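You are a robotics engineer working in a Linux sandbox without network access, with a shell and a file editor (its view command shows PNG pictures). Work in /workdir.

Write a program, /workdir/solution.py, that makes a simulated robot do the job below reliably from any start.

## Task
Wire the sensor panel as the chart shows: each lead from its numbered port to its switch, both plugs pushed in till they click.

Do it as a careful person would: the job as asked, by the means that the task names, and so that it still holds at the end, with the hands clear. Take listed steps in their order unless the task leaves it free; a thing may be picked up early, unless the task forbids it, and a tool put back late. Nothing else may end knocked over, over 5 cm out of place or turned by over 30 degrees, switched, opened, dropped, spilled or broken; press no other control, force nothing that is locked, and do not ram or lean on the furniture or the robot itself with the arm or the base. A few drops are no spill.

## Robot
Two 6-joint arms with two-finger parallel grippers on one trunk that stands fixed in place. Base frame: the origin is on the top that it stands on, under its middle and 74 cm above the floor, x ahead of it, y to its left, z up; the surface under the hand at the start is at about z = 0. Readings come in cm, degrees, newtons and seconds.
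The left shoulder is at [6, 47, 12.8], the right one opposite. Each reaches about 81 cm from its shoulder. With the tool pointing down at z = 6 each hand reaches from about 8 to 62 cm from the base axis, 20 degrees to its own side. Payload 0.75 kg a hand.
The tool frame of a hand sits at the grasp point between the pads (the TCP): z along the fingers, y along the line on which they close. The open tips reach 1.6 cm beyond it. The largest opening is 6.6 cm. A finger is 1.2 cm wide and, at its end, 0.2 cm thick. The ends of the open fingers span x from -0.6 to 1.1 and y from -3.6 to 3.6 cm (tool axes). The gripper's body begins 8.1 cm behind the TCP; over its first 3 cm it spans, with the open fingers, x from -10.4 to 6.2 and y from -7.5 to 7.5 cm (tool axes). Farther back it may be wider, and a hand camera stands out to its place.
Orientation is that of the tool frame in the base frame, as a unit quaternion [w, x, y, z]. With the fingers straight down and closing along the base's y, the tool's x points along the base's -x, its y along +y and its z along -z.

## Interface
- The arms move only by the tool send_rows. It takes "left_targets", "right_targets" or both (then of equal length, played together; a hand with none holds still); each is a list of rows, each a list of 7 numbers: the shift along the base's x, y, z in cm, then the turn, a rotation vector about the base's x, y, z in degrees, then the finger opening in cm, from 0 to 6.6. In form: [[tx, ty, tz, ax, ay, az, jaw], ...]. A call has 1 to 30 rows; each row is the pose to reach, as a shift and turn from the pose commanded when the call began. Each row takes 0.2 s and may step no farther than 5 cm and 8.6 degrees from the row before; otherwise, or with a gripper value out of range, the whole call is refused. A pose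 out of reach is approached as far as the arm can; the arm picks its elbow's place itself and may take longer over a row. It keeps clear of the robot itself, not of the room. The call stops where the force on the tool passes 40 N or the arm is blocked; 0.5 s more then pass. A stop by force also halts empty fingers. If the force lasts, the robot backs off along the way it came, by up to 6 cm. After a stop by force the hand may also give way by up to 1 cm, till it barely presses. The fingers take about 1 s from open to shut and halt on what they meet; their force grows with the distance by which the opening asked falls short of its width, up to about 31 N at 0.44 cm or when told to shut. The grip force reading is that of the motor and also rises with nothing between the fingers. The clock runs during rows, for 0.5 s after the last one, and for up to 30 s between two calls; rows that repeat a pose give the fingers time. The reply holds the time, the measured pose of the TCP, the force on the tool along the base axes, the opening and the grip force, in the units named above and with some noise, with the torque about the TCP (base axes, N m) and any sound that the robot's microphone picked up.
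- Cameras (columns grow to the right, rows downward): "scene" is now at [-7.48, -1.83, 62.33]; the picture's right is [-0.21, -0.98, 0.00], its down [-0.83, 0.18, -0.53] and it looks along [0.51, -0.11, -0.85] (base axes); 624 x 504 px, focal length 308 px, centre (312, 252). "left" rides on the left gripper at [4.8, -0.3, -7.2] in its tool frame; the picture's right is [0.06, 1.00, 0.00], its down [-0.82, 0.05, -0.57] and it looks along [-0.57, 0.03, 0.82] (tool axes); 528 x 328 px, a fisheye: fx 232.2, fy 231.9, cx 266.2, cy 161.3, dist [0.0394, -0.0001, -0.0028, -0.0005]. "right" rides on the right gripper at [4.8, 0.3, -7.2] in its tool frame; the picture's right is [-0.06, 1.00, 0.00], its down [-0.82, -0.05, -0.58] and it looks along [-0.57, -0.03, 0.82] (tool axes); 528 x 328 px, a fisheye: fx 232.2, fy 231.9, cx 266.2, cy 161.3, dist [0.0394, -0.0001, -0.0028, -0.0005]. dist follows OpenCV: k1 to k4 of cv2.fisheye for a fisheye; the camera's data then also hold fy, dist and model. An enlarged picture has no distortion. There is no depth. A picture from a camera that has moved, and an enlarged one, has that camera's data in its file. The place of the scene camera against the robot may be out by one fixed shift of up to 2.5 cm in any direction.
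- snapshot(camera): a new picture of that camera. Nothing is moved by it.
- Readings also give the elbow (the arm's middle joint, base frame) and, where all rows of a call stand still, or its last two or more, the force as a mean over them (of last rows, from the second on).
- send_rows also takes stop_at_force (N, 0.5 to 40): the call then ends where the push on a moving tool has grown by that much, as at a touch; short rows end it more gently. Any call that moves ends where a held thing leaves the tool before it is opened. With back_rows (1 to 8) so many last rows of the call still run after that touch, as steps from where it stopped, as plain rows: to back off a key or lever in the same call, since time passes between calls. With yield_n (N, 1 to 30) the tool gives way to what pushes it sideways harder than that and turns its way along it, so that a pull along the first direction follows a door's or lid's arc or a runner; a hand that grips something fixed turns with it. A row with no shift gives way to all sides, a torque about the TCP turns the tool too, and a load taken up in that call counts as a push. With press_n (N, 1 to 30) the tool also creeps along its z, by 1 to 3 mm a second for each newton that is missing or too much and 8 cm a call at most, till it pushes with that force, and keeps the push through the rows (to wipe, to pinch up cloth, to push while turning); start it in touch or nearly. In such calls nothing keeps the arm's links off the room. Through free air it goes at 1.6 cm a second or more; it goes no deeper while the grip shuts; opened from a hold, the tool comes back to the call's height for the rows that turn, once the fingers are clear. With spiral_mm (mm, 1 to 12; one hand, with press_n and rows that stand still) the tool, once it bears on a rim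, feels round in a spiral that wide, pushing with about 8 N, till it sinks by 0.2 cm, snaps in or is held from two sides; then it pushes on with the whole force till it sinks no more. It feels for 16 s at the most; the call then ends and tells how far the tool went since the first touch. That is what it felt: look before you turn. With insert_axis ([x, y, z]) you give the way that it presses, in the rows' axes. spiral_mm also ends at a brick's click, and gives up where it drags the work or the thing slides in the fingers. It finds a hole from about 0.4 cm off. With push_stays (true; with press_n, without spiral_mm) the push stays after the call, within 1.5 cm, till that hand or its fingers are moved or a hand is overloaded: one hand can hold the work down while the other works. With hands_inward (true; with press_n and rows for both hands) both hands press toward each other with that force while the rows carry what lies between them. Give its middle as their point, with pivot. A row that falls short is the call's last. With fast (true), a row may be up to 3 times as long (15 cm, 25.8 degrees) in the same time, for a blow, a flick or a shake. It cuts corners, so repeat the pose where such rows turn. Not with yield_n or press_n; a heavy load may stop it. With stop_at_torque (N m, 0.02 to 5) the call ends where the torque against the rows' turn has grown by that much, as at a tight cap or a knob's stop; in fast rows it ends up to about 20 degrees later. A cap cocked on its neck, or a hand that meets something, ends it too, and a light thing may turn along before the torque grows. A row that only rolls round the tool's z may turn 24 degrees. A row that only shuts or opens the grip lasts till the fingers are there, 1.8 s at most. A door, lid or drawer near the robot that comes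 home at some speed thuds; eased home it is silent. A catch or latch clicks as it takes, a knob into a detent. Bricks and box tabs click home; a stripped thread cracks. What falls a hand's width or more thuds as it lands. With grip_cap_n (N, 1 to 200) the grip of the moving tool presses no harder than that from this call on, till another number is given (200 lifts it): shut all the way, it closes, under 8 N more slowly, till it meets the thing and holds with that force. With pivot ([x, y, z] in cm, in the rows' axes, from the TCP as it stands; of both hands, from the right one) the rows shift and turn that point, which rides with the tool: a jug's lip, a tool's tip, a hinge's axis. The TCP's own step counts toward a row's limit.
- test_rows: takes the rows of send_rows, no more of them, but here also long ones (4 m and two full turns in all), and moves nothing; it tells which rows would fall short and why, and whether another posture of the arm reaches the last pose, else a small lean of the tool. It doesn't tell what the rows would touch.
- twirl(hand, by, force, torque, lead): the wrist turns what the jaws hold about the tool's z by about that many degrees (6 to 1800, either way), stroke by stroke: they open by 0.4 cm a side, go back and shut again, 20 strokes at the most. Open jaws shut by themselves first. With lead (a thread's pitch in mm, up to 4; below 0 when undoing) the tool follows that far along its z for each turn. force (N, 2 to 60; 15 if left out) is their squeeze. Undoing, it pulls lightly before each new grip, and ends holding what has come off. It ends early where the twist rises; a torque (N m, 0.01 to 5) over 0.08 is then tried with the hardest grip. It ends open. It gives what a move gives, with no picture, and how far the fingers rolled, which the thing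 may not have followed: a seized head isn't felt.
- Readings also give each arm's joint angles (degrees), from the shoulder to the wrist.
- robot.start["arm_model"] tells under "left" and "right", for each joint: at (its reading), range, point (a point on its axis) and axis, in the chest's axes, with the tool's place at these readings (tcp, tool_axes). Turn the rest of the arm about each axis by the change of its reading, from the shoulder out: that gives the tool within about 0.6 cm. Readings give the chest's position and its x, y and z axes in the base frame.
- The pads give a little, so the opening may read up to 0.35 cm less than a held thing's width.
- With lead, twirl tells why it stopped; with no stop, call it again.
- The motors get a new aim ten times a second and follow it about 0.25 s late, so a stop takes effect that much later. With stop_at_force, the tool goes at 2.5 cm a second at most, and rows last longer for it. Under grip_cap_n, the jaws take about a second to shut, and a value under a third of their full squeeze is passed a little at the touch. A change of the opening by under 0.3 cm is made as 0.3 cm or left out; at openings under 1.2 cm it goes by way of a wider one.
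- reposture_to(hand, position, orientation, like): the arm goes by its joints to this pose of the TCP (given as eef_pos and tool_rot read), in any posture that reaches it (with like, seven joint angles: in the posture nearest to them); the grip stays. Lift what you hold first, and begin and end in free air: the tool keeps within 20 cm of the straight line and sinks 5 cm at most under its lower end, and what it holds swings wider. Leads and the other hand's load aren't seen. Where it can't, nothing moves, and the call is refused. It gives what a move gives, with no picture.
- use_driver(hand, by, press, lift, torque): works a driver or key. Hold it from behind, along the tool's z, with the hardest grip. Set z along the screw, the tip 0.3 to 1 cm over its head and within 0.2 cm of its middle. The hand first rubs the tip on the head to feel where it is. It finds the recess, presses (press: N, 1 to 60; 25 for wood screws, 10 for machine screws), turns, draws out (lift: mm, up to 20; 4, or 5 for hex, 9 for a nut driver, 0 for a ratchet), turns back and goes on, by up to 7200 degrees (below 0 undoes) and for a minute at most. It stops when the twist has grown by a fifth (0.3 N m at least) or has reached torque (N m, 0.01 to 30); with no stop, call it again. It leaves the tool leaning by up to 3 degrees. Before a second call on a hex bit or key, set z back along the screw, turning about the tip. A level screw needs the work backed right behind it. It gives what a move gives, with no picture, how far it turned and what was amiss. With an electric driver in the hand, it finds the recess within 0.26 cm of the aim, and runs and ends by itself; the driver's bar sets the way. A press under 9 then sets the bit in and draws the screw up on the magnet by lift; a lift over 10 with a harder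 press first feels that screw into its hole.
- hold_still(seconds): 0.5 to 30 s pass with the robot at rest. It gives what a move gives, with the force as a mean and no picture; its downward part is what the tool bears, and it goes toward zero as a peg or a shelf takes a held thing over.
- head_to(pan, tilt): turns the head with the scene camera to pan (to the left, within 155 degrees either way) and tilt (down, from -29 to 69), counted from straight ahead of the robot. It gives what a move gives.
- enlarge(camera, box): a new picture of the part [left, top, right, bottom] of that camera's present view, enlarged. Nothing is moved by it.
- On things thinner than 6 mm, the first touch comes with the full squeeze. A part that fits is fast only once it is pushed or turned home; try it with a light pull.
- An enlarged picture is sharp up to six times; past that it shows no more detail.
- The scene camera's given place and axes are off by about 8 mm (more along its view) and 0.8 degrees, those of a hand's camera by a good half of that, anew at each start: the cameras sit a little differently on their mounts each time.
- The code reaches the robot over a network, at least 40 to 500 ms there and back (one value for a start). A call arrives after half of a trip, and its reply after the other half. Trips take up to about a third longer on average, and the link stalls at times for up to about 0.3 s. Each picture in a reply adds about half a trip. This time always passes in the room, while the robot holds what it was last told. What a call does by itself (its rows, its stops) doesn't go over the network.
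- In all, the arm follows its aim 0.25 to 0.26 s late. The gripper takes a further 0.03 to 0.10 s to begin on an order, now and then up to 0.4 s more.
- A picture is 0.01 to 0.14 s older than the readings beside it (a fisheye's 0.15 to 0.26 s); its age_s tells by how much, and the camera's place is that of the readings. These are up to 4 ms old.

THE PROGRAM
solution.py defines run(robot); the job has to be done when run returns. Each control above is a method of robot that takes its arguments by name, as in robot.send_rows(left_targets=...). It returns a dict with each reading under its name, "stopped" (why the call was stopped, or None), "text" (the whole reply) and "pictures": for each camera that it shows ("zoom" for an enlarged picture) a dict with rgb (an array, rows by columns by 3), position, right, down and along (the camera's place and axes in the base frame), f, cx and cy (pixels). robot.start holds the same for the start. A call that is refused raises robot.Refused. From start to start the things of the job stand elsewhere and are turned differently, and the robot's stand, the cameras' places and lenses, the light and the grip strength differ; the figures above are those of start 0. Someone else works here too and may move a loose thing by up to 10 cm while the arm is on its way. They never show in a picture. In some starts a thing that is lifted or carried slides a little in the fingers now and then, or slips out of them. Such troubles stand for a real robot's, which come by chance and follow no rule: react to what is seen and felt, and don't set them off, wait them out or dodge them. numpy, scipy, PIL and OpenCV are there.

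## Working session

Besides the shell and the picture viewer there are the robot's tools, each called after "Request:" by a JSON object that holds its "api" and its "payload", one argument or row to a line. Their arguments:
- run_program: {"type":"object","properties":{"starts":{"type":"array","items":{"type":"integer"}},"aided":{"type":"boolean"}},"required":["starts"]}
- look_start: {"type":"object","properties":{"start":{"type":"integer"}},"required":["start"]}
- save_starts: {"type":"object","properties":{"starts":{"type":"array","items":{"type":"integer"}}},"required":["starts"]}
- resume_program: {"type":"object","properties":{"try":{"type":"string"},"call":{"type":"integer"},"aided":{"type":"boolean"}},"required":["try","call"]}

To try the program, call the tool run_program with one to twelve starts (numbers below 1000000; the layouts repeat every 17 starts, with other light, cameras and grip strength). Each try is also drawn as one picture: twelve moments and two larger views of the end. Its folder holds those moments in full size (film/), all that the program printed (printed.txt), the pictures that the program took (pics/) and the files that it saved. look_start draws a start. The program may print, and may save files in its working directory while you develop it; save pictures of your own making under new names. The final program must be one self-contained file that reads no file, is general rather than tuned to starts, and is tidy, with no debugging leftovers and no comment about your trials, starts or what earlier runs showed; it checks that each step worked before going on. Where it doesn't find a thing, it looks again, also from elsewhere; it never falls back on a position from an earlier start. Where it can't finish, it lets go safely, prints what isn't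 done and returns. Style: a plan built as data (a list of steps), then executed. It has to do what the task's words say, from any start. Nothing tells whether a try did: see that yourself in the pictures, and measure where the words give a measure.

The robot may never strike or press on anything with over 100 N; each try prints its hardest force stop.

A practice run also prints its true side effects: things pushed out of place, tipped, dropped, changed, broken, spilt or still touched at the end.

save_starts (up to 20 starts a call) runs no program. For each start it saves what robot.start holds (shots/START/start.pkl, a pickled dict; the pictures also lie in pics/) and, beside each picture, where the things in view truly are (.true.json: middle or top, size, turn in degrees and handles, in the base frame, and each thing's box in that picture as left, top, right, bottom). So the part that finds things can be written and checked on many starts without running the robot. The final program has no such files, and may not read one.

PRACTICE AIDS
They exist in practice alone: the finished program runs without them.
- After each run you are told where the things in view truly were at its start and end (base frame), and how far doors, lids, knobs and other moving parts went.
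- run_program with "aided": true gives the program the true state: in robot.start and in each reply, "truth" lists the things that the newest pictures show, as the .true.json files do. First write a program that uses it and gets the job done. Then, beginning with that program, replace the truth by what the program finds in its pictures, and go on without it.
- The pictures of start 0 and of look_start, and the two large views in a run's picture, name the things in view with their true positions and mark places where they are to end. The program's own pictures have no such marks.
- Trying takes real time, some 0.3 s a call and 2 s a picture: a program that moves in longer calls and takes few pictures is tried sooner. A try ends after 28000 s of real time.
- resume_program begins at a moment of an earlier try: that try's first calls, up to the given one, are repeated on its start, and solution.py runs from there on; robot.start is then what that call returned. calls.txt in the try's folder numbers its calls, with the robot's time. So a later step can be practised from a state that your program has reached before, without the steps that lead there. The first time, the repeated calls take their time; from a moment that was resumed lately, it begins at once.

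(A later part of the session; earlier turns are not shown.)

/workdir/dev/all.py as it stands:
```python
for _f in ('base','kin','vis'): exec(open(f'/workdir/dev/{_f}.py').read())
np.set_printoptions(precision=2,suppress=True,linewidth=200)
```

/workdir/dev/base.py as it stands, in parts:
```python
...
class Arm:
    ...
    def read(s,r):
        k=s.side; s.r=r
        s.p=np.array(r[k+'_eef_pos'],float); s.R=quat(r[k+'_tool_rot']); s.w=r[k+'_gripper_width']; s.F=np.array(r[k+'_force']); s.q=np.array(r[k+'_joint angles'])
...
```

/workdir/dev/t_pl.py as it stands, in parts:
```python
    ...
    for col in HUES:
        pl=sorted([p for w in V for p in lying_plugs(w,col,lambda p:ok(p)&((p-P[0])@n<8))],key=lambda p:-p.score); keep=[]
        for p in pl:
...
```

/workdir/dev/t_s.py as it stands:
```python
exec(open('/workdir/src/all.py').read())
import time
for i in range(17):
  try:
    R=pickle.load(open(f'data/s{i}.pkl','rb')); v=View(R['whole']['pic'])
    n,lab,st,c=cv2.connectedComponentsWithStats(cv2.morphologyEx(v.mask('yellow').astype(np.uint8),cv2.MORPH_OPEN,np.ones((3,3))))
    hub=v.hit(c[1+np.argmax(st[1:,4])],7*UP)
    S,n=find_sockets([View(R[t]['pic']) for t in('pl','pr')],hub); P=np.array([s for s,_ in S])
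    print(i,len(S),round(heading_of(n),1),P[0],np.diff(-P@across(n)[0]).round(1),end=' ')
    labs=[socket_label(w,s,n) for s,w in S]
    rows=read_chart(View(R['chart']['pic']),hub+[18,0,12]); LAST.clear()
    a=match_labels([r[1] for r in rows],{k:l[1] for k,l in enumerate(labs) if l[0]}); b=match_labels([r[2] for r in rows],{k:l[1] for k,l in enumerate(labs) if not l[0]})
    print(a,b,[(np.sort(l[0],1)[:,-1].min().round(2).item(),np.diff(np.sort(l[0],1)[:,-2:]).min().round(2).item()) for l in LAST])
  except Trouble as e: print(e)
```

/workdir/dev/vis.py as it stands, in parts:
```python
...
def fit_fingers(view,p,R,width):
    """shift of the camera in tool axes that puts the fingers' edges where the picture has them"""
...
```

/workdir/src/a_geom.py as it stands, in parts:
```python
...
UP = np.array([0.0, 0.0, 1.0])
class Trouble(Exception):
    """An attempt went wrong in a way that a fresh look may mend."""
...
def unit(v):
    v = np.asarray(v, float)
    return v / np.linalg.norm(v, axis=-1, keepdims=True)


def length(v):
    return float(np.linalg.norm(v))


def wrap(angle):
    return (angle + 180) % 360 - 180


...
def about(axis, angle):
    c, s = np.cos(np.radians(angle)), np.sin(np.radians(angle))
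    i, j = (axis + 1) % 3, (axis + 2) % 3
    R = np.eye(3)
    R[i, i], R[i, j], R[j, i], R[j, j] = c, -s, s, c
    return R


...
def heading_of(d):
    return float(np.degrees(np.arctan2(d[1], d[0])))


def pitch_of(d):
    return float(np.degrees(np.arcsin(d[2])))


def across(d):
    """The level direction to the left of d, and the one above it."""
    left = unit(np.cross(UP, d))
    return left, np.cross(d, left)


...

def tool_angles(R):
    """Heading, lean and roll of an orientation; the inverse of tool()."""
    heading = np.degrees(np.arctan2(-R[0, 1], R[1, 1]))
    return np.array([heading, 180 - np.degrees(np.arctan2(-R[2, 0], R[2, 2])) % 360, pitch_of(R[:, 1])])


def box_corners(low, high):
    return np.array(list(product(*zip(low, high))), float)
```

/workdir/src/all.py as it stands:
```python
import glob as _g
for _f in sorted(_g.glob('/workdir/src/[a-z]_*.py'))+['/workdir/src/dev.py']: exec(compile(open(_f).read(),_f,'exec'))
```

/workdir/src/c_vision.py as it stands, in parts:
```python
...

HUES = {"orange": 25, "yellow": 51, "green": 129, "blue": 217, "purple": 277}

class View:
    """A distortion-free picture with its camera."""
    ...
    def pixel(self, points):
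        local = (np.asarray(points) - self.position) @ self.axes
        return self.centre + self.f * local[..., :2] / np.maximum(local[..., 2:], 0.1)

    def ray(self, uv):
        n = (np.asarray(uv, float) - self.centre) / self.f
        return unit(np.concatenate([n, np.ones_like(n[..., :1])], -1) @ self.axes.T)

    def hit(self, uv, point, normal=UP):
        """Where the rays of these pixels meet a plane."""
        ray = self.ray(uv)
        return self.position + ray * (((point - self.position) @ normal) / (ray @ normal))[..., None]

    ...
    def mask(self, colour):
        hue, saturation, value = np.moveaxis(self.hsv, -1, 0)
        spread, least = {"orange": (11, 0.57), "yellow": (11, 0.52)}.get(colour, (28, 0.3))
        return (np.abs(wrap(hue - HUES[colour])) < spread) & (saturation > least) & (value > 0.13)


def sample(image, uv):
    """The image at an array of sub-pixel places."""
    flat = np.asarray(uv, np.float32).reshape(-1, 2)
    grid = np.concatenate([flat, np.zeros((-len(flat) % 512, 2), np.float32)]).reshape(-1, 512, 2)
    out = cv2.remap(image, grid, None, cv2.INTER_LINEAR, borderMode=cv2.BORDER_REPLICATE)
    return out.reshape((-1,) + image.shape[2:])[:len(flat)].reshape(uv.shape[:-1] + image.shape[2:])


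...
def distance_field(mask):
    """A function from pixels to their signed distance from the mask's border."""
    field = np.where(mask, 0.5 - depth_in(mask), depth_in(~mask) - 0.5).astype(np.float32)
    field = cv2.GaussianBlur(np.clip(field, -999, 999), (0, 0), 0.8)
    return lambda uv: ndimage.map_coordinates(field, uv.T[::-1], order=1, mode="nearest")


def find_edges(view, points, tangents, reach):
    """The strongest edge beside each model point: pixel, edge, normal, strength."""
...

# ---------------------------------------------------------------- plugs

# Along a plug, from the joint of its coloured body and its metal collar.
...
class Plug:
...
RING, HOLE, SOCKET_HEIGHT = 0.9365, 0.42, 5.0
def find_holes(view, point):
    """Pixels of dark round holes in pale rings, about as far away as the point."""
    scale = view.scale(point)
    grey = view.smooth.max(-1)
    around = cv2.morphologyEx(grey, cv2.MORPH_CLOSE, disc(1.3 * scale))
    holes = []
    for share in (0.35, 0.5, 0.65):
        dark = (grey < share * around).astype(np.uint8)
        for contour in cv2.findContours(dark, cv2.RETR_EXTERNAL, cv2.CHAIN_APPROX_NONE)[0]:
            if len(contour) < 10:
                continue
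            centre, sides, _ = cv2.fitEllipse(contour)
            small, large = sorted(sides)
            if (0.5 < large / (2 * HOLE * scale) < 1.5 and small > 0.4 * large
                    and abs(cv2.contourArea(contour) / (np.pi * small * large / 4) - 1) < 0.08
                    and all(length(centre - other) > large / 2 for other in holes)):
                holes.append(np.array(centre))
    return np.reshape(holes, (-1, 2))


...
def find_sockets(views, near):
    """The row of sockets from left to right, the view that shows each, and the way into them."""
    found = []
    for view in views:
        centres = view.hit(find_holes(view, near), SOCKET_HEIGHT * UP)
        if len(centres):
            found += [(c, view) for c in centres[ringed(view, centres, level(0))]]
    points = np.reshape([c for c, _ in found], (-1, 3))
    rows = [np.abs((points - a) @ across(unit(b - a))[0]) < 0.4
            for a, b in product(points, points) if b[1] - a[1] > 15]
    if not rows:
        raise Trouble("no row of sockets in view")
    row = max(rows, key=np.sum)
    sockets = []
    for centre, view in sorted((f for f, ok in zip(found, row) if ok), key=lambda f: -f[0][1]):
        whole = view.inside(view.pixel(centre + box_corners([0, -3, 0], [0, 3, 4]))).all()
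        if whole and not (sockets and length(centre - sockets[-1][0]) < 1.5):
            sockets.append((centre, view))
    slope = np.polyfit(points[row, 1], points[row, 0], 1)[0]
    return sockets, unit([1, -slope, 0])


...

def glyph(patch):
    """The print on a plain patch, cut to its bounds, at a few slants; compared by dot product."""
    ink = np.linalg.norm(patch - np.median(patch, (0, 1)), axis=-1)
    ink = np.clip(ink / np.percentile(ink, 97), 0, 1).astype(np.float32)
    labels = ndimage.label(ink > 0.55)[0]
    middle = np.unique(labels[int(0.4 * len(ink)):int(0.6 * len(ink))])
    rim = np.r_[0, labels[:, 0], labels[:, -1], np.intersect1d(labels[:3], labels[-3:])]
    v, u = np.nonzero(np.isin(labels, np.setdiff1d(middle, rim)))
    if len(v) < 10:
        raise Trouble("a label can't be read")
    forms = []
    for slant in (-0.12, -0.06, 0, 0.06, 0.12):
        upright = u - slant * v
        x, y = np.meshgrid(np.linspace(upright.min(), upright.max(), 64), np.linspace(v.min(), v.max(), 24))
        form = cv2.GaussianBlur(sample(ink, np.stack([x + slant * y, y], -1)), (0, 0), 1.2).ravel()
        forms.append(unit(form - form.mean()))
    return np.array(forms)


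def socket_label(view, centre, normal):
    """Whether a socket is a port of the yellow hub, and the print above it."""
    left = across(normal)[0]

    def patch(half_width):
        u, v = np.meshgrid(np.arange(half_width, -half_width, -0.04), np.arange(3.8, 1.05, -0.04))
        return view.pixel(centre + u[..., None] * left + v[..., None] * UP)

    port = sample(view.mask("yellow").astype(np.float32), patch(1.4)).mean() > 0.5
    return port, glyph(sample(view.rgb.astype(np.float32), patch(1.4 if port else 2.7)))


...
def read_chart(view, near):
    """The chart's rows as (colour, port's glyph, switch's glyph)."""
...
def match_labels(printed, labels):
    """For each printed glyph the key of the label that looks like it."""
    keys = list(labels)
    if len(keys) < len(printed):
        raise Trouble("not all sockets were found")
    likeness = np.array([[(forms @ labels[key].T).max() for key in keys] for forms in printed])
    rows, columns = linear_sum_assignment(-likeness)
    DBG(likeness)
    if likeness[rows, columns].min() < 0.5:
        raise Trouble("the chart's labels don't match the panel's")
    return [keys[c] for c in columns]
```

```bash
cd /workdir && cat > src/b_arm.py <<'EOF'
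# ---------------------------------------------------------------- the arm and what is in its way

SHOULDERS = {"left": np.array([6.0, 47.0, 12.8]), "right": np.array([6.0, -47.0, 12.8])}
UPPER_ARM, FOREARM, HAND, KINK = 30.594, 30.0, 19.97, 11.31
LIMITS = np.array([[-170, -98, 46, -120, 15, -165], [170, 66, 168, 120, 120, 165]])


def forward(side, q):
    swing = about(2, q[0])
    forearm = swing @ about(1, q[1] + q[2])
    R = forearm @ about(2, q[3]) @ about(1, q[4]) @ about(2, q[5])
    elbow = SHOULDERS[side] + UPPER_ARM * (swing @ about(1, q[1] + KINK))[:, 2]
    return elbow + FOREARM * forearm[:, 2] + HAND * R[:, 2], R


def arm_joints(side, wrist):
    """The first three joints for a place of the wrist; straight toward it where it is too far."""
    w = wrist - SHOULDERS[side]
    d = np.clip(length(w), 5, UPPER_ARM + FOREARM - 1e-3)
    upper, fore = np.degrees(np.arccos([(d * d + UPPER_ARM ** 2 - FOREARM ** 2) / (2 * d * UPPER_ARM),
                                        (d * d + FOREARM ** 2 - UPPER_ARM ** 2) / (2 * d * FOREARM)]))
    return np.array([heading_of(w), 90 - pitch_of(unit(w)) - upper - KINK, upper + fore + KINK])


def inverse(side, p, R):
    q = arm_joints(side, p - HAND * R[:, 2])
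    M = (about(2, q[0]) @ about(1, q[1] + q[2])).T @ R
    return np.r_[q, np.degrees([np.arctan2(M[1, 2], M[0, 2]), np.arccos(M[2, 2]), np.arctan2(M[2, 1], -M[2, 0])])]


def leeway(q):
    """How far the joints are from their nearest limit."""
    return min((q - LIMITS[0]).min(), (LIMITS[1] - q).min())


def joint_torques(side, q, point, force):
    """What the joints must give, in N m, to push with a force at a point of the tool's frame."""
    def place(joints):
        p, R = forward(side, joints)
        return p + R @ point

    return np.array([(place(q + k) - place(q)) @ force for k in 0.01 * np.eye(6)]) / np.radians(0.01) / 100


def block(low, high):
    """Points at most 2 cm apart that fill a box."""
    return list(product(*(np.linspace(a, b, int((b - a) / 2) + 2) for a, b in zip(low, high))))


GRIPPER_BODY = np.array(block([-2.3, -7.6, -10.6], [2.8, 7.6, -8]) + block([-11, -2.4, -14.5], [-4, 2.4, -9.5])
                        + block([3.8, -1.2, -9.7], [6.2, 1.2, -7]) + block([-3, -3, -23], [3, 3, -11]))
FINGER = np.array([(x, y, z) for z, y, xs in [(1.6, 0.2, (-0.22, 0.8)), (0.6, 0.55, (-0.4, 0.95)), (-0.4, 1.0, (-0.6, 1.1)),
                                              (-2, 1.7, (-1.1, 1.5)), (-4, 2.55, (-1.8, 1.9)), (-6, 2.7, (-2.4, 2.4))] for x in xs])
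POSTS = [((0, 0), 5.0, 4.0), ((0, 0), 3.0, 70.0)] + [(s[:2], r, h) for s in SHOULDERS.values() for r, h in ((10.5, 3.0), (6.5, 20.0))]


def gripper_points(p, R, opening):
    finger = FINGER + [0, opening / 2, 0]
    return p + np.vstack([GRIPPER_BODY, finger, finger * [1, -1, 1]]) @ R.T


class Panel:
    """The row of sockets from left to right, what is plugged in, and the room that all of it takes."""

    def __init__(self, sockets, normal):
        self.sockets, self.normal = sockets, normal
        self.left = across(normal)[0]
        self.plugged = {}

    def local(self, points):
        """Depth behind the face, place to the left of the first socket, and height."""
        return (points - self.sockets[0] * [1, 1, 0]) @ np.array([self.normal, self.left, UP]).T

    def gap(self, points):
        return -self.local(points)[..., 0]

    def hides(self, camera, points):
        """Whether the panel's boxes stand between the camera and these points."""
        eye, far = self.local(camera), self.local(points)
        crossing = eye + (far - eye) * (eye[0] / (eye[0] - far[:, :1]))
        end = self.local(self.sockets[-1])[1]
        return (far[:, 0] > 0) & (crossing[:, 2] > 1.9) & (crossing[:, 1] < 3.4) & (crossing[:, 1] > end - 3.4)

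    def clearance(self, points):
        """The least distance from these points to the panel, its chart, its plugs and the robot's posts."""
        places = self.local(self.sockets)[:, 1]
        boxes = [([0, places[-1] - 2.7, 2.2], [5, 2.7, 10.7]), ([1, places[-1] - 2, 2.2], [5, 2, 12.7]),
                 ([3.5, places[-1] - 6.5, 0], [5, 6.5, 13.5]), ([5, places[-1] - 8, 0], [60, 8, 40])]
        boxes += [([-4.6, places[k] - 0.6, 4.2], [0, places[k] + 0.6, 5.6]) for k in self.plugged]
        low, high = np.moveaxis(np.array(boxes), 1, 0)
        local = self.local(points)[:, None]
        outside = np.linalg.norm(np.maximum(np.maximum(low - local, local - high), 0), axis=-1).min()
        return min([outside] + [np.maximum(np.linalg.norm(points[:, :2] - centre, axis=1) - radius, points[:, 2] - top).min()
                                for centre, radius, top in POSTS])


def route(side, start, end, clear):
    """Joint rows from start to end for which clear(p, R) holds; the wrist goes straight or in a bow."""
    a, b = (p - HAND * R[:, 2] for p, R in (forward(side, start), forward(side, end)))
    count = int(max(length(b - a) / 2.8, np.abs(end - start).max() / 6, 2))
    for bow in ([0, 0, 0], [-4, 0, 3], [0, 0, 7], [-8, 0, 6], [6, 0, 4], [-12, 0, 12], [10, 0, 10]):
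        path = [np.r_[arm_joints(side, a + t * (b - a) + np.sin(np.pi * t) * np.array(bow)), start[3:] + t * (end - start)[3:]]
                for t in np.arange(1, count + 1) / count]
        if all(leeway(q) > -6 and clear(*forward(side, q)) for q in path[:-1]):
            return path
    raise Trouble("no free way for the arm")
EOF
python3 - <<'EOF'
import re
p='/workdir/src/a_geom.py'; s=open(p).read()
i=s.index('def tool_angles'); j=s.index('def box_corners')
s=s[:i]+s[j:]
open(p,'w').write(s)
p='/workdir/src/c_vision.py'; s=open(p).read()
s=s.replace('''# ---------------------------------------------------------------- plugs
''','''def fit_fingers(view, p, R, width):
    """The shift of a hand's camera, in tool axes, that puts the fingers where the picture shows them."""
    a, b, c = np.array([[0.8, 0, 1.6], [-0.22, 0, 1.6], [-0.59, 0, -0.4]])
    edge = np.r_[np.linspace(a, b, 10)[1:-1], np.linspace(b, c, 15)[1:]]
    along = np.r_[[unit(b - a)] * 8, [unit(c - b)] * 14]
    points = np.r_[edge + [0, width / 2, 0], edge - [0, width / 2, 0]]
    grey = view.smooth.max(-1)
    dark, light = np.percentile(grey, [4, 70])
    distance = distance_field(grey < dark + 0.45 * (light - dark))

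    def placed(x):
        return p + (points - x) @ R.T

    shift = np.zeros(3)
    for pixels in (20, 5, 1):
        shift = least_squares(lambda x: np.r_[distance(view.pixel(placed(x))), x], shift, loss="cauchy", f_scale=pixels).x
    _, seen, normal, _ = find_edges(view, placed(shift), np.r_[along, along] @ R.T, 3)
    fit = least_squares(lambda x: np.sum((view.pixel(placed(x)) - seen) * normal, 1), shift, loss="cauchy", f_scale=0.5)
    return fit.x, float(np.mean(np.abs(fit.fun) < 1))


# ---------------------------------------------------------------- plugs
''')
s=s.replace('''    """Pixels of dark round holes in pale rings, about as far away as the point."""''','''    """Dark round holes about as far away as the point, placed by their apparent size."""''')
s=s.replace('''                    and all(length(centre - other) > large / 2 for other in holes)):
                holes.append(np.array(centre))
    return np.reshape(holes, (-1, 2))''','''                    and all(length(centre - view.pixel(other)) > large / 2 for other in holes)):
                holes.append(view.position + view.ray(centre) * view.f * 2 * HOLE / large)
    return np.reshape(holes, (-1, 3))''')
s=s.replace("centres = view.hit(find_holes(view, near), SOCKET_HEIGHT * UP)","centres = view.hit(view.pixel(find_holes(view, near)), SOCKET_HEIGHT * UP)")
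s=s.replace("    DBG(likeness)\n","    note('likeness', np.sort(likeness, 1)[:, -2:].ravel())\n")
open(p,'w').write(s)
EOF
cat > src/dev.py <<'EOF'
import pickle, glob, json
np.set_printoptions(precision=2,suppress=True,linewidth=200)
def draw(view,pts,col=(255,0,255),im=None,k=1):
    if im is None: im=cv2.resize(view.rgb,None,fx=k,fy=k,interpolation=cv2.INTER_CUBIC)
    for p in np.reshape(pts,(-1,2)): cv2.circle(im,tuple(np.round(((p+.5)*k-.5)*8).astype(int).tolist()),10,col,-1,cv2.LINE_AA,3)
    return im
def save(n,im): cv2.imwrite(n,np.ascontiguousarray(im[...,::-1]))
LAST=[]
def note(*a): LAST.append(a)
EOF
cat > dev/t_s2.py <<'EOF'
exec(open('/workdir/src/all.py').read())
g0=glyph; bad=[]
def glyph(p):
    try: return g0(p)
    except Trouble:
        bad.append(cv2.resize(np.clip(p,0,255).astype(np.uint8),(240,120))); return np.zeros((5,64*24))
for i in (6,11):
    R=pickle.load(open(f'data/s{i}.pkl','rb')); v=View(R['whole']['pic'])
    n,lab,st,c=cv2.connectedComponentsWithStats(cv2.morphologyEx(v.mask('yellow').astype(np.uint8),cv2.MORPH_OPEN,np.ones((3,3))))
    hub=v.hit(c[1+np.argmax(st[1:,4])],7*UP)
    S,n=find_sockets([View(R[t]['pic']) for t in('pl','pr')],hub)
    labs=[socket_label(w,s,n) for s,w in S]; print(len(bad))
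    rows=read_chart(View(R['chart']['pic']),hub+[18,0,12]); print(len(bad))
R=pickle.load(open(f'data/s12.pkl','rb')); w=View(R['tl']['pic']); Ls=pickle.load(open('data/layouts.pkl','rb'))
t=[np.array(t['centre']) for t in R['whole']['truth'] if t['name']=='yellow plug']; print(t)
m=(np.abs(w.hsv[...,0]-55)<14)&(w.hsv[...,1]>.35); m[:250]=0
print(np.percentile(w.hsv[m],[10,50,90],axis=0)); print('table',np.percentile(w.hsv[300:400,100:200].reshape(-1,3),[5,50,95],axis=0))
for i in range(17):
    R=pickle.load(open(f'data/s{i}.pkl','rb')); w=View(R['tl']['pic']); o,d=Ls[i]['plugs']['yellow'][0]; o2,d2=Ls[i]['plugs']['orange'][0]
    f=lambda o,d:np.median(sample(w.hsv,w.pixel(o+np.outer(np.linspace(-2.2,-.3,20),d)+.6*UP)),0)
    print(i,'y',f(o,d),'o',f(o2,d2),'table',np.median(w.hsv[200:400,150:450].reshape(-1,3),0))
save('v/a.png',np.hstack(bad))
EOF
python3 dev/t_s2.py
```

```text
0
1
1
2
[array([19.3, 19.8,  0.7]), array([ 17.1, -29.1,   0.7])]
[[43.55  0.44  0.78]
 [53.08  0.56  0.95]
 [58.98  0.63  1.  ]]
table [[27.4   0.03  0.16]
 [33.75  0.16  0.31]
 [43.71  0.33  0.84]]
0 y [49.51  0.69  0.99] o [24.13  0.77  0.96] table [33.7   0.34  0.69]
1 y [49.7   0.67  0.98] o [22.61  0.7   0.91] table [32.09  0.28  0.67]
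2 y [50.91  0.7   0.94] o [24.86  0.76  0.88] table [31.5   0.23  0.63]
3 y [50.13  0.7   0.95] o [25.36  0.79  0.82] table [35.86  0.3   0.63]
4 y [58.7   0.61  0.93] o [26.74  0.59  0.94] table [37.51  0.29  0.76]
5 y [50.08  0.78  0.89] o [25.17  0.78  0.89] table [35.33  0.33  0.66]
6 y [54.29  0.7   0.91] o [26.29  0.74  0.79] table [42.38  0.2   0.63]
7 y [56.43  0.59  1.  ] o [25.53  0.64  1.  ] table [31.96  0.31  0.74]
8 y [46.81  0.75  0.97] o [23.2   0.76  0.97] table [32.38  0.38  0.65]
9 y [58.48  0.57  0.84] o [25.93  0.61  0.85] table [34.33  0.33  0.66]
10 y [56.57  0.59  0.95] o [24.41  0.71  0.94] table [35.95  0.29  0.68]
11 y [59.88  0.56  1.  ] o [29.21  0.64  1.  ] table [34.69  0.28  0.83]
12 y [59.26  0.56  1.  ] o [29.77  0.7   1.  ] table [33.87  0.31  0.88]
13 y [50.31  0.76  0.92] o [25.22  0.77  0.88] table [35.57  0.29  0.67]
14 y [59.13  0.58  1.  ] o [27.8   0.67  1.  ] table [34.5   0.33  0.78]
15 y [47.03  0.77  0.91] o [24.26  0.82  0.83] table [31.83  0.36  0.61]
16 y [49.61  0.71  0.96] o [23.77  0.76  0.94] table [30.97  0.35  0.73]
```

View /workdir/v/a.png

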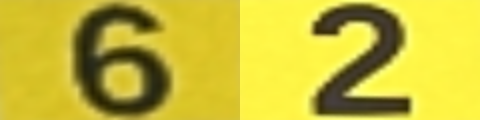

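```bash
cd /workdir && python3 - <<'EOF'
p='/workdir/src/c_vision.py'; s=open(p).read()
s=s.replace('''    rim = np.r_[0, labels[:, 0], labels[:, -1], np.intersect1d(labels[:3], labels[-3:])]
''','''    lines = [k for k in np.intersect1d(labels[:3], labels[-3:]) if (labels == k).mean() < 0.06 and ink.shape[0] > 60]
    rim = np.r_[0, labels[:, 0], labels[:, -1], lines]
''') if 0 else s
s=s.replace('''def glyph(patch):
    """The print on a plain patch, cut to its bounds, at a few slants; compared by dot product."""
''','''def glyph(patch, framed=False):
    """The print on a plain patch, cut to its bounds, at a few slants; compared by dot product."""
''')
s=s.replace('''    rim = np.r_[0, labels[:, 0], labels[:, -1], np.intersect1d(labels[:3], labels[-3:])]
''','''    rim = np.r_[0, labels[:, 0], labels[:, -1], np.intersect1d(labels[:3], labels[-3:]) * framed]
''')
s=s.replace("patch(1.4 if port else 2.7)))","patch(1.4 if port else 2.7)), framed=not port)")
s=s.replace('''        spread, least = {"orange": (11, 0.57), "yellow": (11, 0.52)}.get(colour, (28, 0.3))
        return (np.abs(wrap(hue - HUES[colour])) < spread) & (saturation > least) & (value > 0.13)
''','''        spread, least = 28, 0.3
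        if colour in ("orange", "yellow"):
            wood = np.median(np.r_[0.35, saturation[(np.abs(hue - 35) < 10) & (saturation < 0.5) & (value > 0.3)]])
            spread, least = 12, np.clip(wood + 0.22, 0.47, 0.58) - 0.018 * np.clip(hue - 49, 0, 9)
        return (np.abs(wrap(hue - HUES[colour])) < spread) & (saturation > least) & (value > 0.13)
''')
s=s.replace('"yellow": 51','"yellow": 52')
open(p,'w').write(s)
EOF
sed -i 's/^    print(a,b,.*/    print(a,b,[(l[1][1::2].min().round(2).item(),(l[1][1::2]-l[1][::2]).min().round(2).item()) for l in LAST])/' dev/t_s.py
sed -i 's/ok=lambda p:.*/PA=Panel(P,n)/; s/lambda p:ok(p)&((p-P\[0\])@n<8)/lambda p:~PA.hides(w.position,p)\&(PA.gap(p)>-8)/' dev/t_pl.py
python3 dev/t_s.py | cut -c1-170; python3 dev/t_pl.py
```

```text
0 10 -0.2 [38.61 15.86  5.  ] [7.9 8.4 3.3 3.4 6.7 3.3 8.4 7.4 7.4] [2, 4, 3, 6, 5] [1, 0, 7, 8, 9] [(0.96, 0.21), (0.84, 0.57)]
1 10 -0.0 [44.96 29.1   5.  ] [8.  8.4 3.4 3.4 6.7 3.3 8.3 7.3 7.3] [2, 4, 3, 6, 5] [1, 0, 7, 8, 9] [(0.97, 0.21), (0.94, 0.62)]
2 10 -0.7 [38.99 12.96  5.  ] [7.9 8.4 3.4 3.4 6.7 3.4 8.4 7.4 7.4] [2, 4, 3, 6, 5] [1, 0, 7, 8, 9] [(0.98, 0.22), (0.93, 0.67)]
3 10 1.0 [40.39 26.88  5.  ] [8.  8.5 3.4 3.4 6.7 3.4 8.4 7.4 7.5] [2, 4, 3, 6, 5] [1, 0, 7, 8, 9] [(0.98, 0.21), (0.88, 0.6)]
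4 10 0.9 [44.01 26.34  5.  ] [8.  8.4 3.4 3.4 6.8 3.4 8.6 7.6 7.6] [2, 4, 3, 6, 5] [1, 0, 7, 8, 9] [(0.97, 0.2), (0.96, 0.67)]
5 10 -0.2 [43.17 29.16  5.  ] [7.7 8.2 3.3 3.3 6.5 3.3 8.2 7.2 7.2] [2, 4, 3, 6, 5] [1, 0, 7, 8, 9] [(0.97, 0.24), (0.92, 0.65)]
6 10 -1.4 [40.77 34.58  5.  ] [8.1 8.5 3.4 3.4 6.8 3.4 8.4 7.4 7.4] [2, 4, 3, 6, 5] [1, 0, 7, 8, 9] [(0.95, 0.19), (0.92, 0.69)]
7 10 -0.4 [39.63 17.82  5.  ] [7.8 8.3 3.3 3.3 6.7 3.3 8.3 7.4 7.4] [2, 4, 3, 6, 5] [1, 0, 7, 8, 9] [(0.95, 0.2), (0.95, 0.61)]
8 10 -0.7 [36.87 14.16  5.  ] [7.8 8.3 3.3 3.3 6.6 3.3 8.2 7.2 7.2] [2, 4, 3, 6, 5] [1, 0, 7, 8, 9] [(0.97, 0.25), (0.77, 0.55)]
9 10 0.5 [33.12 25.85  5.  ] [8.1 8.6 3.4 3.4 6.9 3.4 8.6 7.6 7.6] [2, 4, 3, 6, 5] [1, 0, 7, 8, 9] [(0.96, 0.23), (0.91, 0.59)]
10 10 -0.0 [43.29 26.66  5.  ] [8.1 8.6 3.4 3.4 6.8 3.4 8.5 7.5 7.5] [2, 4, 3, 6, 5] [1, 0, 7, 8, 9] [(0.97, 0.16), (0.95, 0.65)]
11 10 -0.4 [44.25 18.53  5.  ] [7.8 8.3 3.3 3.3 6.6 3.3 8.3 7.3 7.3] the chart's labels don't match the panel's
12 10 1.0 [42.88 25.87  5.  ] [7.9 8.4 3.4 3.4 6.8 3.4 8.5 7.6 7.6] [2, 4, 3, 6, 5] [1, 0, 7, 8, 9] [(0.96, 0.23), (0.92, 0.62)]
13 10 -0.1 [43.09 22.78  5.  ] [7.7 8.2 3.3 3.3 6.6 3.3 8.3 7.4 7.4] [2, 4, 3, 6, 5] [1, 0, 7, 8, 9] [(0.97, 0.2), (0.94, 0.62)]
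14 10 0.6 [34.8  23.29  5.  ] [8.1 8.6 3.4 3.4 6.8 3.4 8.5 7.4 7.4] [2, 4, 3, 6, 5] [1, 0, 7, 8, 9] [(0.93, 0.22), (0.79, 0.51)]
15 10 0.1 [43.26 22.61  5.  ] [7.8 8.3 3.3 3.3 6.7 3.3 8.4 7.4 7.4] [2, 4, 3, 6, 5] [1, 0, 7, 8, 9] [(0.96, 0.2), (0.89, 0.62)]
16 10 0.8 [42.62 29.86  5.  ] [7.9 8.4 3.4 3.3 6.8 3.4 8.4 7.4 7.5] [2, 4, 3, 6, 5] [1, 0, 7, 8, 9] [(0.94, 0.17), (0.88, 0.65)]
0  o8.3/89 o7.4/-93 y25.2/84 y30.6/-95 g4.0/79 g5.6/-91 b18.9/88 b20.3/-91 p12.2/85 p15.4/-93 | err [-0.7  1.2] 0.6 false 0.66 0.2s
1  o4.1/99 o1.5/-85 y28.7/93 y26.1/-86 g4.5/87 g6.3/-91 b18.8/100 b9.3/-77 p6.4/95 p0.6/-84 | err [ 0.7 -0.6] 0.6 false 0.58 0.2s
2  o7.6/81 o24.3/-141 y20.4/79 y28.5/-100 g6.6/91 g4.6/-88 b20.0/102 b10.1/-80 p15.5/89 p14.8/-90 | err [-0.6 -1.7] 0.5 false 0.66 0.1s
3  o12.0/85 o1.9/-62 y25.6/89 y27.5/-93 g1.6/93 g11.4/-109 b18.3/107 b18.0/-101 p12.2/57 p2.2/-63 | err [1.4 1.7] 0.6 false 0.60 0.1s
4  o4.4/93 o3.4/-89 y20.3/90 y22.3/-91 g1.2/85 g7.4/-91 b21.7/88 b24.4/-92 p11.5/85 p15.8/-94 | err [-0.1  1.1] 0.5 false 0.59 0.1s
5  o19.6/95 o16.0/-86 y25.8/94 y21.6/-86 g8.8/84 g5.4/-94 b16.4/85 b19.8/-92 p4.2/72 p13.0/-92 | err [-0.6  0.2] 1.3 false 0.54 0.1s
6  o6.6/81 o16.3/-106 y25.5/85 y28.7/-96 g5.8/92 g3.7/-88 b20.8/83 b25.3/-97 p13.4/85 p13.0/-93 | err [ 0.7 -0.1] 0.8 false 0.70 0.1s
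7  o15.9/90 o15.9/-89 y29.1/96 y24.0/-85 g5.2/91 g3.9/-86 b20.6/94 b17.8/-86 p2.0/87 p3.0/-90 | err [ 0.4 -1.6] 0.7 false 0.55 0.2s
8  o16.2/91 o15.4/-88 y24.9/92 y23.0/-86 g3.4/85 g7.3/-93 b10.5/89 b10.3/-89 p5.0/83 p4.5/-96 | err [-2.4 -0.1] 1.0 false 0.56 0.1s
9  o19.7/97 o15.2/-84 y24.1/89 y24.4/-89 g13.4/101 g6.7/-79 b20.3/99 b13.6/-81 p14.1/90 p3.1/-84 | err [-1.3  0.5] 0.3 false 0.00 0.1s
10  o16.9/92 o17.0/-90 y27.5/92 y25.0/-87 g0.9/82 g5.7/-95 b20.3/87 b22.6/-92 p12.0/87 p14.4/-92 | err [-1.3  1.5] 0.2 false 0.55 0.1s
11  o13.1/85 o8.4/-64 y18.2/80 y24.9/-98 g6.7/90 g7.5/-94 b19.6/94 b14.8/-83 p11.7/97 p5.0/-81 | err [ 0.1 -0.6] 1.0 false 0.60 0.1s
12  o5.0/82 o2.4/-89 y24.9/88 y27.5/-92 g1.6/80 g6.2/-95 b18.8/94 b15.1/-83 p13.7/93 p11.9/-86 | err [-1.1  0.9] 0.5 false 0.57 0.1s
13  o4.3/90 o4.3/-91 y20.9/87 y23.2/-93 g6.3/83 g1.6/-83 b17.5/88 b18.1/-89 p12.7/90 p12.9/-89 | err [-1.  -1.6] 1.1 false 0.56 0.2s
14  o15.0/91 o14.7/-89 y28.5/97 y23.5/-84 g6.7/94 g2.5/-86 b19.5/93 b17.7/-87 p4.6/90 p5.5/-91 | err [0.6 3.1] 0.5 false 0.53 0.2s
15  o6.4/73 o6.9/-80 y23.3/86 y27.3/-92 g-1.5/83 g2.5/-93 b3.2/69 b12.4/-101 p3.4/85 p7.5/-94 | err [-0.9 -1.8] 0.8 false 0.55 0.2s
16  o3.6/89 o4.5/-89 y24.4/86 y28.1/-92 g8.0/91 g7.4/-87 b21.1/95 b16.9/-83 p14.5/89 p14.6/-88 | err [-1.3 -0. ] 0.6 false 0.58 0.2s
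```

```bash
cd /workdir && cat > dev/t_s2.py <<'EOF'
exec(open('/workdir/src/all.py').read())
g0=glyph; bad=[]
def glyph(p,framed=False):
    f=g0(p,framed); g=f[2].reshape(24,64); g=np.repeat(((g-g.min())/np.ptp(g)*255).astype(np.uint8)[...,None],3,2)
    bad.append(np.vstack([cv2.resize(np.clip(p,0,255).astype(np.uint8),(120,60)),cv2.resize(g,(120,40))])); return f
for i in (11,):
    R=pickle.load(open(f'data/s{i}.pkl','rb')); v=View(R['whole']['pic'])
    n,lab,st,c=cv2.connectedComponentsWithStats(cv2.morphologyEx(v.mask('yellow').astype(np.uint8),cv2.MORPH_OPEN,np.ones((3,3))))
    hub=v.hit(c[1+np.argmax(st[1:,4])],7*UP)
    S,n=find_sockets([View(R[t]['pic']) for t in('pl','pr')],hub)
    labs=[socket_label(w,s,n) for s,w in S]; print([l[0] for l in labs])
    rows=read_chart(View(R['chart']['pic']),hub+[18,0,12]); print(len(bad))
bad+=[bad[0]*0]*(20-len(bad))
save('v/a.png',np.vstack([np.hstack(bad[:10]),np.hstack(bad[10:])]))
EOF
python3 dev/t_s2.py
```

```text
[np.False_, np.False_, np.True_, np.True_, np.True_, np.True_, np.True_, np.False_, np.False_, np.False_]
20
```

View /workdir/v/a.png

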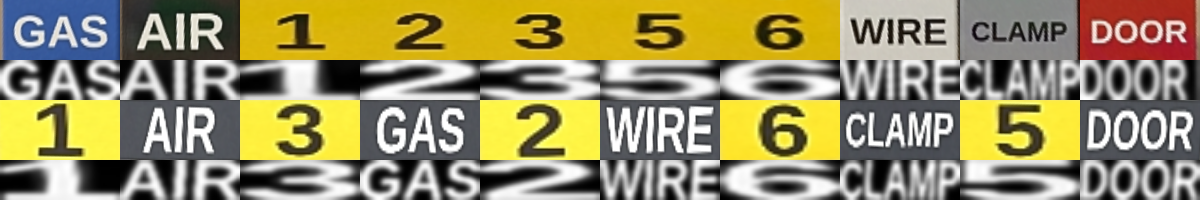

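```bash
cd /workdir && python3 - <<'EOF'
p='/workdir/src/c_vision.py'; s=open(p).read()
s=s.replace("np.intersect1d(labels[:3], labels[-3:]) * framed]","np.union1d(labels[:2], labels[-2:]) * framed]")
s=s.replace("    if likeness[rows, columns].min() < 0.5:\n","    by_elimination = int(len(keys) == len(printed) > 1)\n    if np.sort(likeness[rows, columns])[by_elimination] < 0.5:\n")
open(p,'w').write(s)
EOF
python3 dev/t_s.py | sed 's/.*7\.[0-9]\] //' | tr '\n' ';'
```

```text
[2, 4, 3, 6, 5] [1, 0, 7, 8, 9] [(0.96, 0.21), (0.84, 0.57)];[2, 4, 3, 6, 5] [1, 0, 7, 8, 9] [(0.97, 0.21), (0.94, 0.62)];[2, 4, 3, 6, 5] [1, 0, 7, 8, 9] [(0.98, 0.22), (0.93, 0.67)];[2, 4, 3, 6, 5] [1, 0, 7, 8, 9] [(0.98, 0.21), (0.88, 0.6)];[2, 4, 3, 6, 5] [1, 0, 7, 8, 9] [(0.97, 0.2), (0.96, 0.67)];[2, 4, 3, 6, 5] [1, 0, 7, 8, 9] [(0.97, 0.24), (0.92, 0.65)];[2, 4, 3, 6, 5] [1, 0, 7, 8, 9] [(0.95, 0.19), (0.92, 0.69)];[2, 4, 3, 6, 5] [1, 0, 7, 8, 9] [(0.95, 0.2), (0.95, 0.61)];[2, 4, 3, 6, 5] [1, 0, 7, 8, 9] [(0.97, 0.25), (0.77, 0.55)];[2, 4, 3, 6, 5] [1, 0, 7, 8, 9] [(0.96, 0.23), (0.91, 0.59)];[2, 4, 3, 6, 5] [1, 0, 7, 8, 9] [(0.97, 0.16), (0.95, 0.65)];[2, 4, 3, 6, 5] [1, 0, 7, 8, 9] [(0.96, 0.22), (0.27, 0.03)];[2, 4, 3, 6, 5] [1, 0, 7, 8, 9] [(0.96, 0.23), (0.92, 0.62)];[2, 4, 3, 6, 5] [1, 0, 7, 8, 9] [(0.97, 0.2), (0.94, 0.62)];[2, 4, 3, 6, 5] [1, 0, 7, 8, 9] [(0.93, 0.22), (0.79, 0.51)];[2, 4, 3, 6, 5] [1, 0, 7, 8, 9] [(0.96, 0.2), (0.89, 0.62)];[2, 4, 3, 6, 5] [1, 0, 7, 8, 9] [(0.94, 0.17), (0.88, 0.65)];
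```

```bash
cd /workdir && python3 - <<'EOF'
p='/workdir/src/c_vision.py'; s=open(p).read()
s=s.replace("    middle = np.unique(labels[int(0.4 * len(ink)):int(0.6 * len(ink))])\n","    rows, columns = ink.shape\n    middle = np.unique(labels[int(0.4 * rows):int(0.6 * rows), int(0.1 * columns):int(0.9 * columns)])\n")
open(p,'w').write(s)
EOF
python3 dev/t_s.py | sed 's/.*7\.[0-9]\] //; s/\[2, 4, 3, 6, 5\] \[1, 0, 7, 8, 9\]/ok/' | tr '\n' ';'
```

```text
ok [(0.96, 0.21), (0.25, 0.03)];ok [(0.97, 0.21), (0.94, 0.62)];ok [(0.98, 0.22), (0.28, 0.05)];ok [(0.98, 0.21), (0.22, 0.0)];ok [(0.97, 0.2), (0.96, 0.67)];ok [(0.97, 0.24), (0.92, 0.65)];ok [(0.95, 0.19), (0.92, 0.69)];ok [(0.95, 0.2), (0.95, 0.61)];ok [(0.97, 0.25), (0.27, 0.02)];ok [(0.96, 0.23), (0.22, 0.01)];ok [(0.97, 0.16), (0.95, 0.65)];ok [(0.96, 0.22), (0.95, 0.67)];ok [(0.96, 0.23), (0.92, 0.62)];ok [(0.97, 0.2), (0.2, 0.01)];ok [(0.93, 0.22), (0.27, 0.01)];ok [(0.96, 0.2), (0.89, 0.62)];ok [(0.94, 0.17), (0.25, 0.06)];
```

```bash
cd /workdir && python3 - <<'EOF'
p='/workdir/src/c_vision.py'; s=open(p).read()
s=s.replace("np.unique(labels[int(0.4 * rows):int(0.6 * rows), int(0.1 * columns):int(0.9 * columns)])","np.intersect1d(labels[int(0.4 * rows):int(0.6 * rows)], labels[:, int(0.1 * columns):int(0.9 * columns)])")
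open(p,'w').write(s)
EOF
python3 dev/t_s.py | sed 's/.*7\.[0-9]\] //; s/\[2, 4, 3, 6, 5\] \[1, 0, 7, 8, 9\]/ok/' | tr '\n' ';'; echo; cat runs/011_start0/log.txt | cut -c1-210 | tail -52
```

```text
ok [(0.96, 0.21), (0.84, 0.57)];ok [(0.97, 0.21), (0.94, 0.62)];ok [(0.98, 0.22), (0.93, 0.67)];ok [(0.98, 0.21), (0.88, 0.6)];ok [(0.97, 0.2), (0.96, 0.67)];ok [(0.97, 0.24), (0.92, 0.65)];ok [(0.95, 0.19), (0.92, 0.69)];ok [(0.95, 0.2), (0.95, 0.61)];ok [(0.97, 0.25), (0.77, 0.55)];ok [(0.96, 0.23), (0.91, 0.59)];ok [(0.97, 0.16), (0.95, 0.65)];ok [(0.96, 0.22), (0.95, 0.67)];ok [(0.96, 0.23), (0.92, 0.62)];ok [(0.97, 0.2), (0.94, 0.62)];ok [(0.93, 0.22), (0.79, 0.51)];ok [(0.96, 0.2), (0.89, 0.62)];ok [(0.94, 0.17), (0.88, 0.65)];
lift t 18.0 p [30.3  25.15  9.03] e [-0.28  0.29 -0.68] er [2.6 1.  0.1] F [ 0.8 -0.6 -5.5] w 1.29 g 30.6 stop None
held [30.08 26.38  8.  ] [91.   0.9] 0.7642681810193883 tool [-0.64  0.19  1.47] [-0.902  0.005  0.431] truth [30.6, 25.9, 7.9] yaw 10.0 tilt 92
  place err [ 0.18  0.16 -0.98] [ 0.3  0.3 -0.2] u [-0.5   0.12 -0.89  1.11 -0.33 -0.94] sig [-1  1 -1  1 -1 -1] F [-2.2  7.1  0.3]
held [33.77  7.49  4.46] [ 0.4 -0.9] 0.8334204143092154 tool [-0.68  0.03  1.59] [-0.902  0.01   0.432] truth [33.4, 7.0, 4.4] yaw -85.0 tilt 91
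socket [39.19  7.59  4.87] [ 0.8 -2.2] 1.0
tip-S [-3.21 -0.08 -0.44]
  place err [-0.01  0.04  0.07] [-0.1  0.1  0.2] u [-0.45  0.25 -0.93  0.98 -0.4  -1.03] sig [-1  1 -1  1 -1 -1] F [-2.1  4.6  0.2]
held [34.49  7.6   5.02] [ 0.9 -2.2] 0.8217047045227539 tool [-0.7   0.02  1.6 ] [-0.903  0.008  0.43 ] truth [34.1, 7.1, 4.9] yaw -92.0 tilt 90
socket [39.18  7.54  4.9 ] [ 0.6 -2.1] 1.0
tip-S [-2.47  0.09  0.03]
  place err [-0.   -0.04 -0.11] [ 0.3  0.2 -0.4] u [-0.43  0.02 -0.71  0.77 -0.52 -0.46] sig [-1  1 -1  1 -1 -1] F [-2.5  4.1  0.4]
held [35.95  7.46  4.89] [ 0.3 -2.3] 0.8266145885621713 tool [-0.7   0.01  1.58] [-0.903  0.01   0.43 ] truth [35.6, 7.0, 4.8] yaw -93.0 tilt 89
half [39.22  7.52  4.96] 1.0
tip-S [-1.05 -0.05 -0.15]
  place err [0.14 0.03 0.12] [-0.5 -0.5  0.3] u [-0.37  0.27 -1.03  1.3  -0.02 -1.21] sig [-1  1 -1  1 -1 -1] F [-2.6  3.9  1.2]
held [36.65  7.54  5.16] [ 0.9 -1.6] 0.8410989345501146 tool [-0.7   0.03  1.59] [-0.902  0.008  0.431] truth [36.3, 7.0, 5.1] yaw -89.0 tilt 90
half [39.22  7.51  4.98] 1.0
tip-S [-0.35  0.06  0.12]
  place err [-0.12 -0.06 -0.08] [ 0.3  0.4 -0.1] u [-0.45  0.01 -0.65  0.86 -0.52 -0.76] sig [-1  1 -1  1 -1 -1] F [-2.3  3.5  1.2]
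held [36.49  7.44  4.95] [ 0.4 -2.5] 0.8505603637958674 tool [-0.71  0.03  1.61] [-0.903  0.007  0.43 ] truth [36.1, 7.0, 4.9] yaw -94.0 tilt 89
half [39.25  7.51  4.98] 1.0
tip-S [-0.54 -0.05 -0.12]
  place err [-0.    0.07  0.05] [-0.2 -0.3  0.1] u [-0.48  0.26 -1.03  1.18 -0.21 -1.22] sig [-1  1 -1  1 -1 -1] F [-3.2  5.2  0.4]
held [36.7   7.52  5.09] [ 0.6 -1.9] 0.8452196325703335 tool [-0.67 -0.    1.62] [-0.902  0.006  0.431] truth [36.4, 7.0, 5.0] yaw -91.0 tilt 90
half [39.24  7.5   4.95] 1.0
tip-S [-0.32  0.04  0.07]
  place err [ 0.01  0.03 -0.06] [ 0.1  0.4 -0.2] u [-0.31  0.16 -0.88  0.66 -0.35 -0.57] sig [-1  1 -1  1 -1 -1] F [-3.3  6.2  1. ]
held [36.75  7.52  4.97] [ 0.2 -2.5] 0.8409563184871558 tool [-0.71  0.    1.62] [-0.903  0.005  0.43 ] truth [36.4, 7.0, 4.9] yaw -94.0 tilt 89
half [39.25  7.51  4.97] 1.0
tip-S [-0.28  0.02 -0.1 ]
  place err [-0.14 -0.02  0.02] [ 0.1 -0.3 -0. ] u [-0.59  0.26 -1.1   1.06 -0.34 -1.02] sig [-1  1 -1  1 -1 -1] F [-3.6  5.4  0.2]
held [36.59  7.49  5.09] [ 0.3 -1.8] 0.8365403978620164 tool [-0.7   0.02  1.6 ] [-0.903  0.004  0.429] truth [36.2, 7.0, 5.0] yaw -91.0 tilt 90
half [39.24  7.51  4.96] 1.0
tip-S [-0.43 -0.01  0.07]
  place err [0.08 0.01 0.03] [ 0.1  0.2 -0. ] u [-0.43  0.18 -0.83  0.77 -0.55 -0.58] sig [-1  1 -1  1 -1 -1] F [-3.7  5.7  1.6]
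  glide err [-0.17 -0.11  0.03] [-0.2  0.1  0.1] F [-7.6  9.7  1.6]
depth [-0.17 -0.11  0.03]
held [37.02  7.41  5.02] [ 0.4 -2.5] 0.8561174914886507 tool [-0.67  0.03  1.59] [-0.902  0.005  0.431] truth [36.7, 6.9, 4.9] yaw -94.0 tilt 89
F 2 depth [-0.17 -0.12  0.03] [-0.3  0.1  0.2] F [-9.7  9.4  2.9] corr [ 0.  -0.   0.1 -0.1  0.   0. ] [] [36.7, 6.9, 4.9] yaw -94.0 tilt 89
F 4 depth [ 0.09 -0.06  0.01] [ 0.  -0.5 -0.2] F [-7.4  4.5  0.3] corr [ 0.  -0.   0.1 -0.1  0.  -0. ] [] [37.0, 7.0, 4.9] yaw -84.0 tilt 91
F 6 depth [ 0.32  0.   -0.  ] [ 0.3 -0.6 -1. ] F [-10.2   5.5  -0.3] corr [-0.1 -0.   0.1  0.   0.1 -0.1] [] [37.2, 7.0, 4.9] yaw -85.0 tilt 91
F 8 depth [ 0.43 -0.01 -0.01] [ 0.3 -0.6 -0.8] F [-15.    9.4  -0.9] corr [-0.1  0.  -0.1  0.3  0.2 -0. ] [] [37.3, 7.0, 4.9] yaw -84.0 tilt 91
F 10 depth [ 0.5  -0.02 -0.01] [ 0.6 -0.6 -0.5] F [-18.    6.8   1. ] corr [-0.2  0.  -0.2  0.5  0.3  0. ] [] [37.4, 7.0, 4.9] yaw -84.0 tilt 91
F 12 depth [ 0.92 -0.01  0.01] [ 0.3 -0.9 -0.5] F [-21.    6.7  -2.7] corr [-0.3  0.  -0.2  0.8  0.3 -0.1] ['heard: snap'] [37.8, 7.0, 5.0] yaw -87.0 tilt 91
F 14 depth [ 0.94 -0.05  0.01] [ 0.4 -0.9 -0.6] F [-27.   11.   -0.1] corr [-0.4  0.  -0.3  1.2  0.4 -0.2] [] [37.8, 7.0, 5.0] yaw -87.0 tilt 91
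F 16 depth [ 0.96 -0.08  0.05] [ 0.7 -0.7 -0.6] F [-29.5  10.8   1.2] corr [-0.5  0.1 -0.4  1.5  0.5 -0.3] [] [37.8, 7.0, 5.0] yaw -89.0 tilt 90
STOP stopped in row 3 (left hand): the arm was blocked; the commanded pose is now the measured one
F 18 depth [ 0.97 -0.06  0.08] [ 0.7 -0.7 -0.4] F [ 0.1 -0.6  1.6] corr [-0.6 -0.  -0.4  1.9  0.4 -0.4] ['stops so far: 1', 'stopped in row 3 (left hand): the arm was blocked; the commanded pose is now the meas
held [38.11  7.48  5.11] [ 0.5 -1.8] 0.8232772709320161 tool [-0.62  0.04  1.54] [-0.901  0.015  0.434] truth [37.8, 7.0, 5.0] yaw -89.0 tilt 90
relax t 61.4 p [36.92  7.43  6.28] e [-0.19  0.19 -0.11] er [0.6 0.2 0.1] F [-3.2  5.   1.6] w 1.29 g 31.1 stop None
held [38.12  7.47  5.11] [ 0.6 -2. ] 0.8368164237939426 tool [-0.63  0.02  1.56] [-0.901  0.014  0.434] truth [37.8, 7.0, 5.0] yaw -90.0 tilt 90
off t 64.8 p [36.21  7.4   9.33] e [ 0.1   0.16 -1.06] er [ 1.2  0.6 -0.1] F [ 0.  -0.6 -4.7] w 2.41 g 0.0 stop None
```

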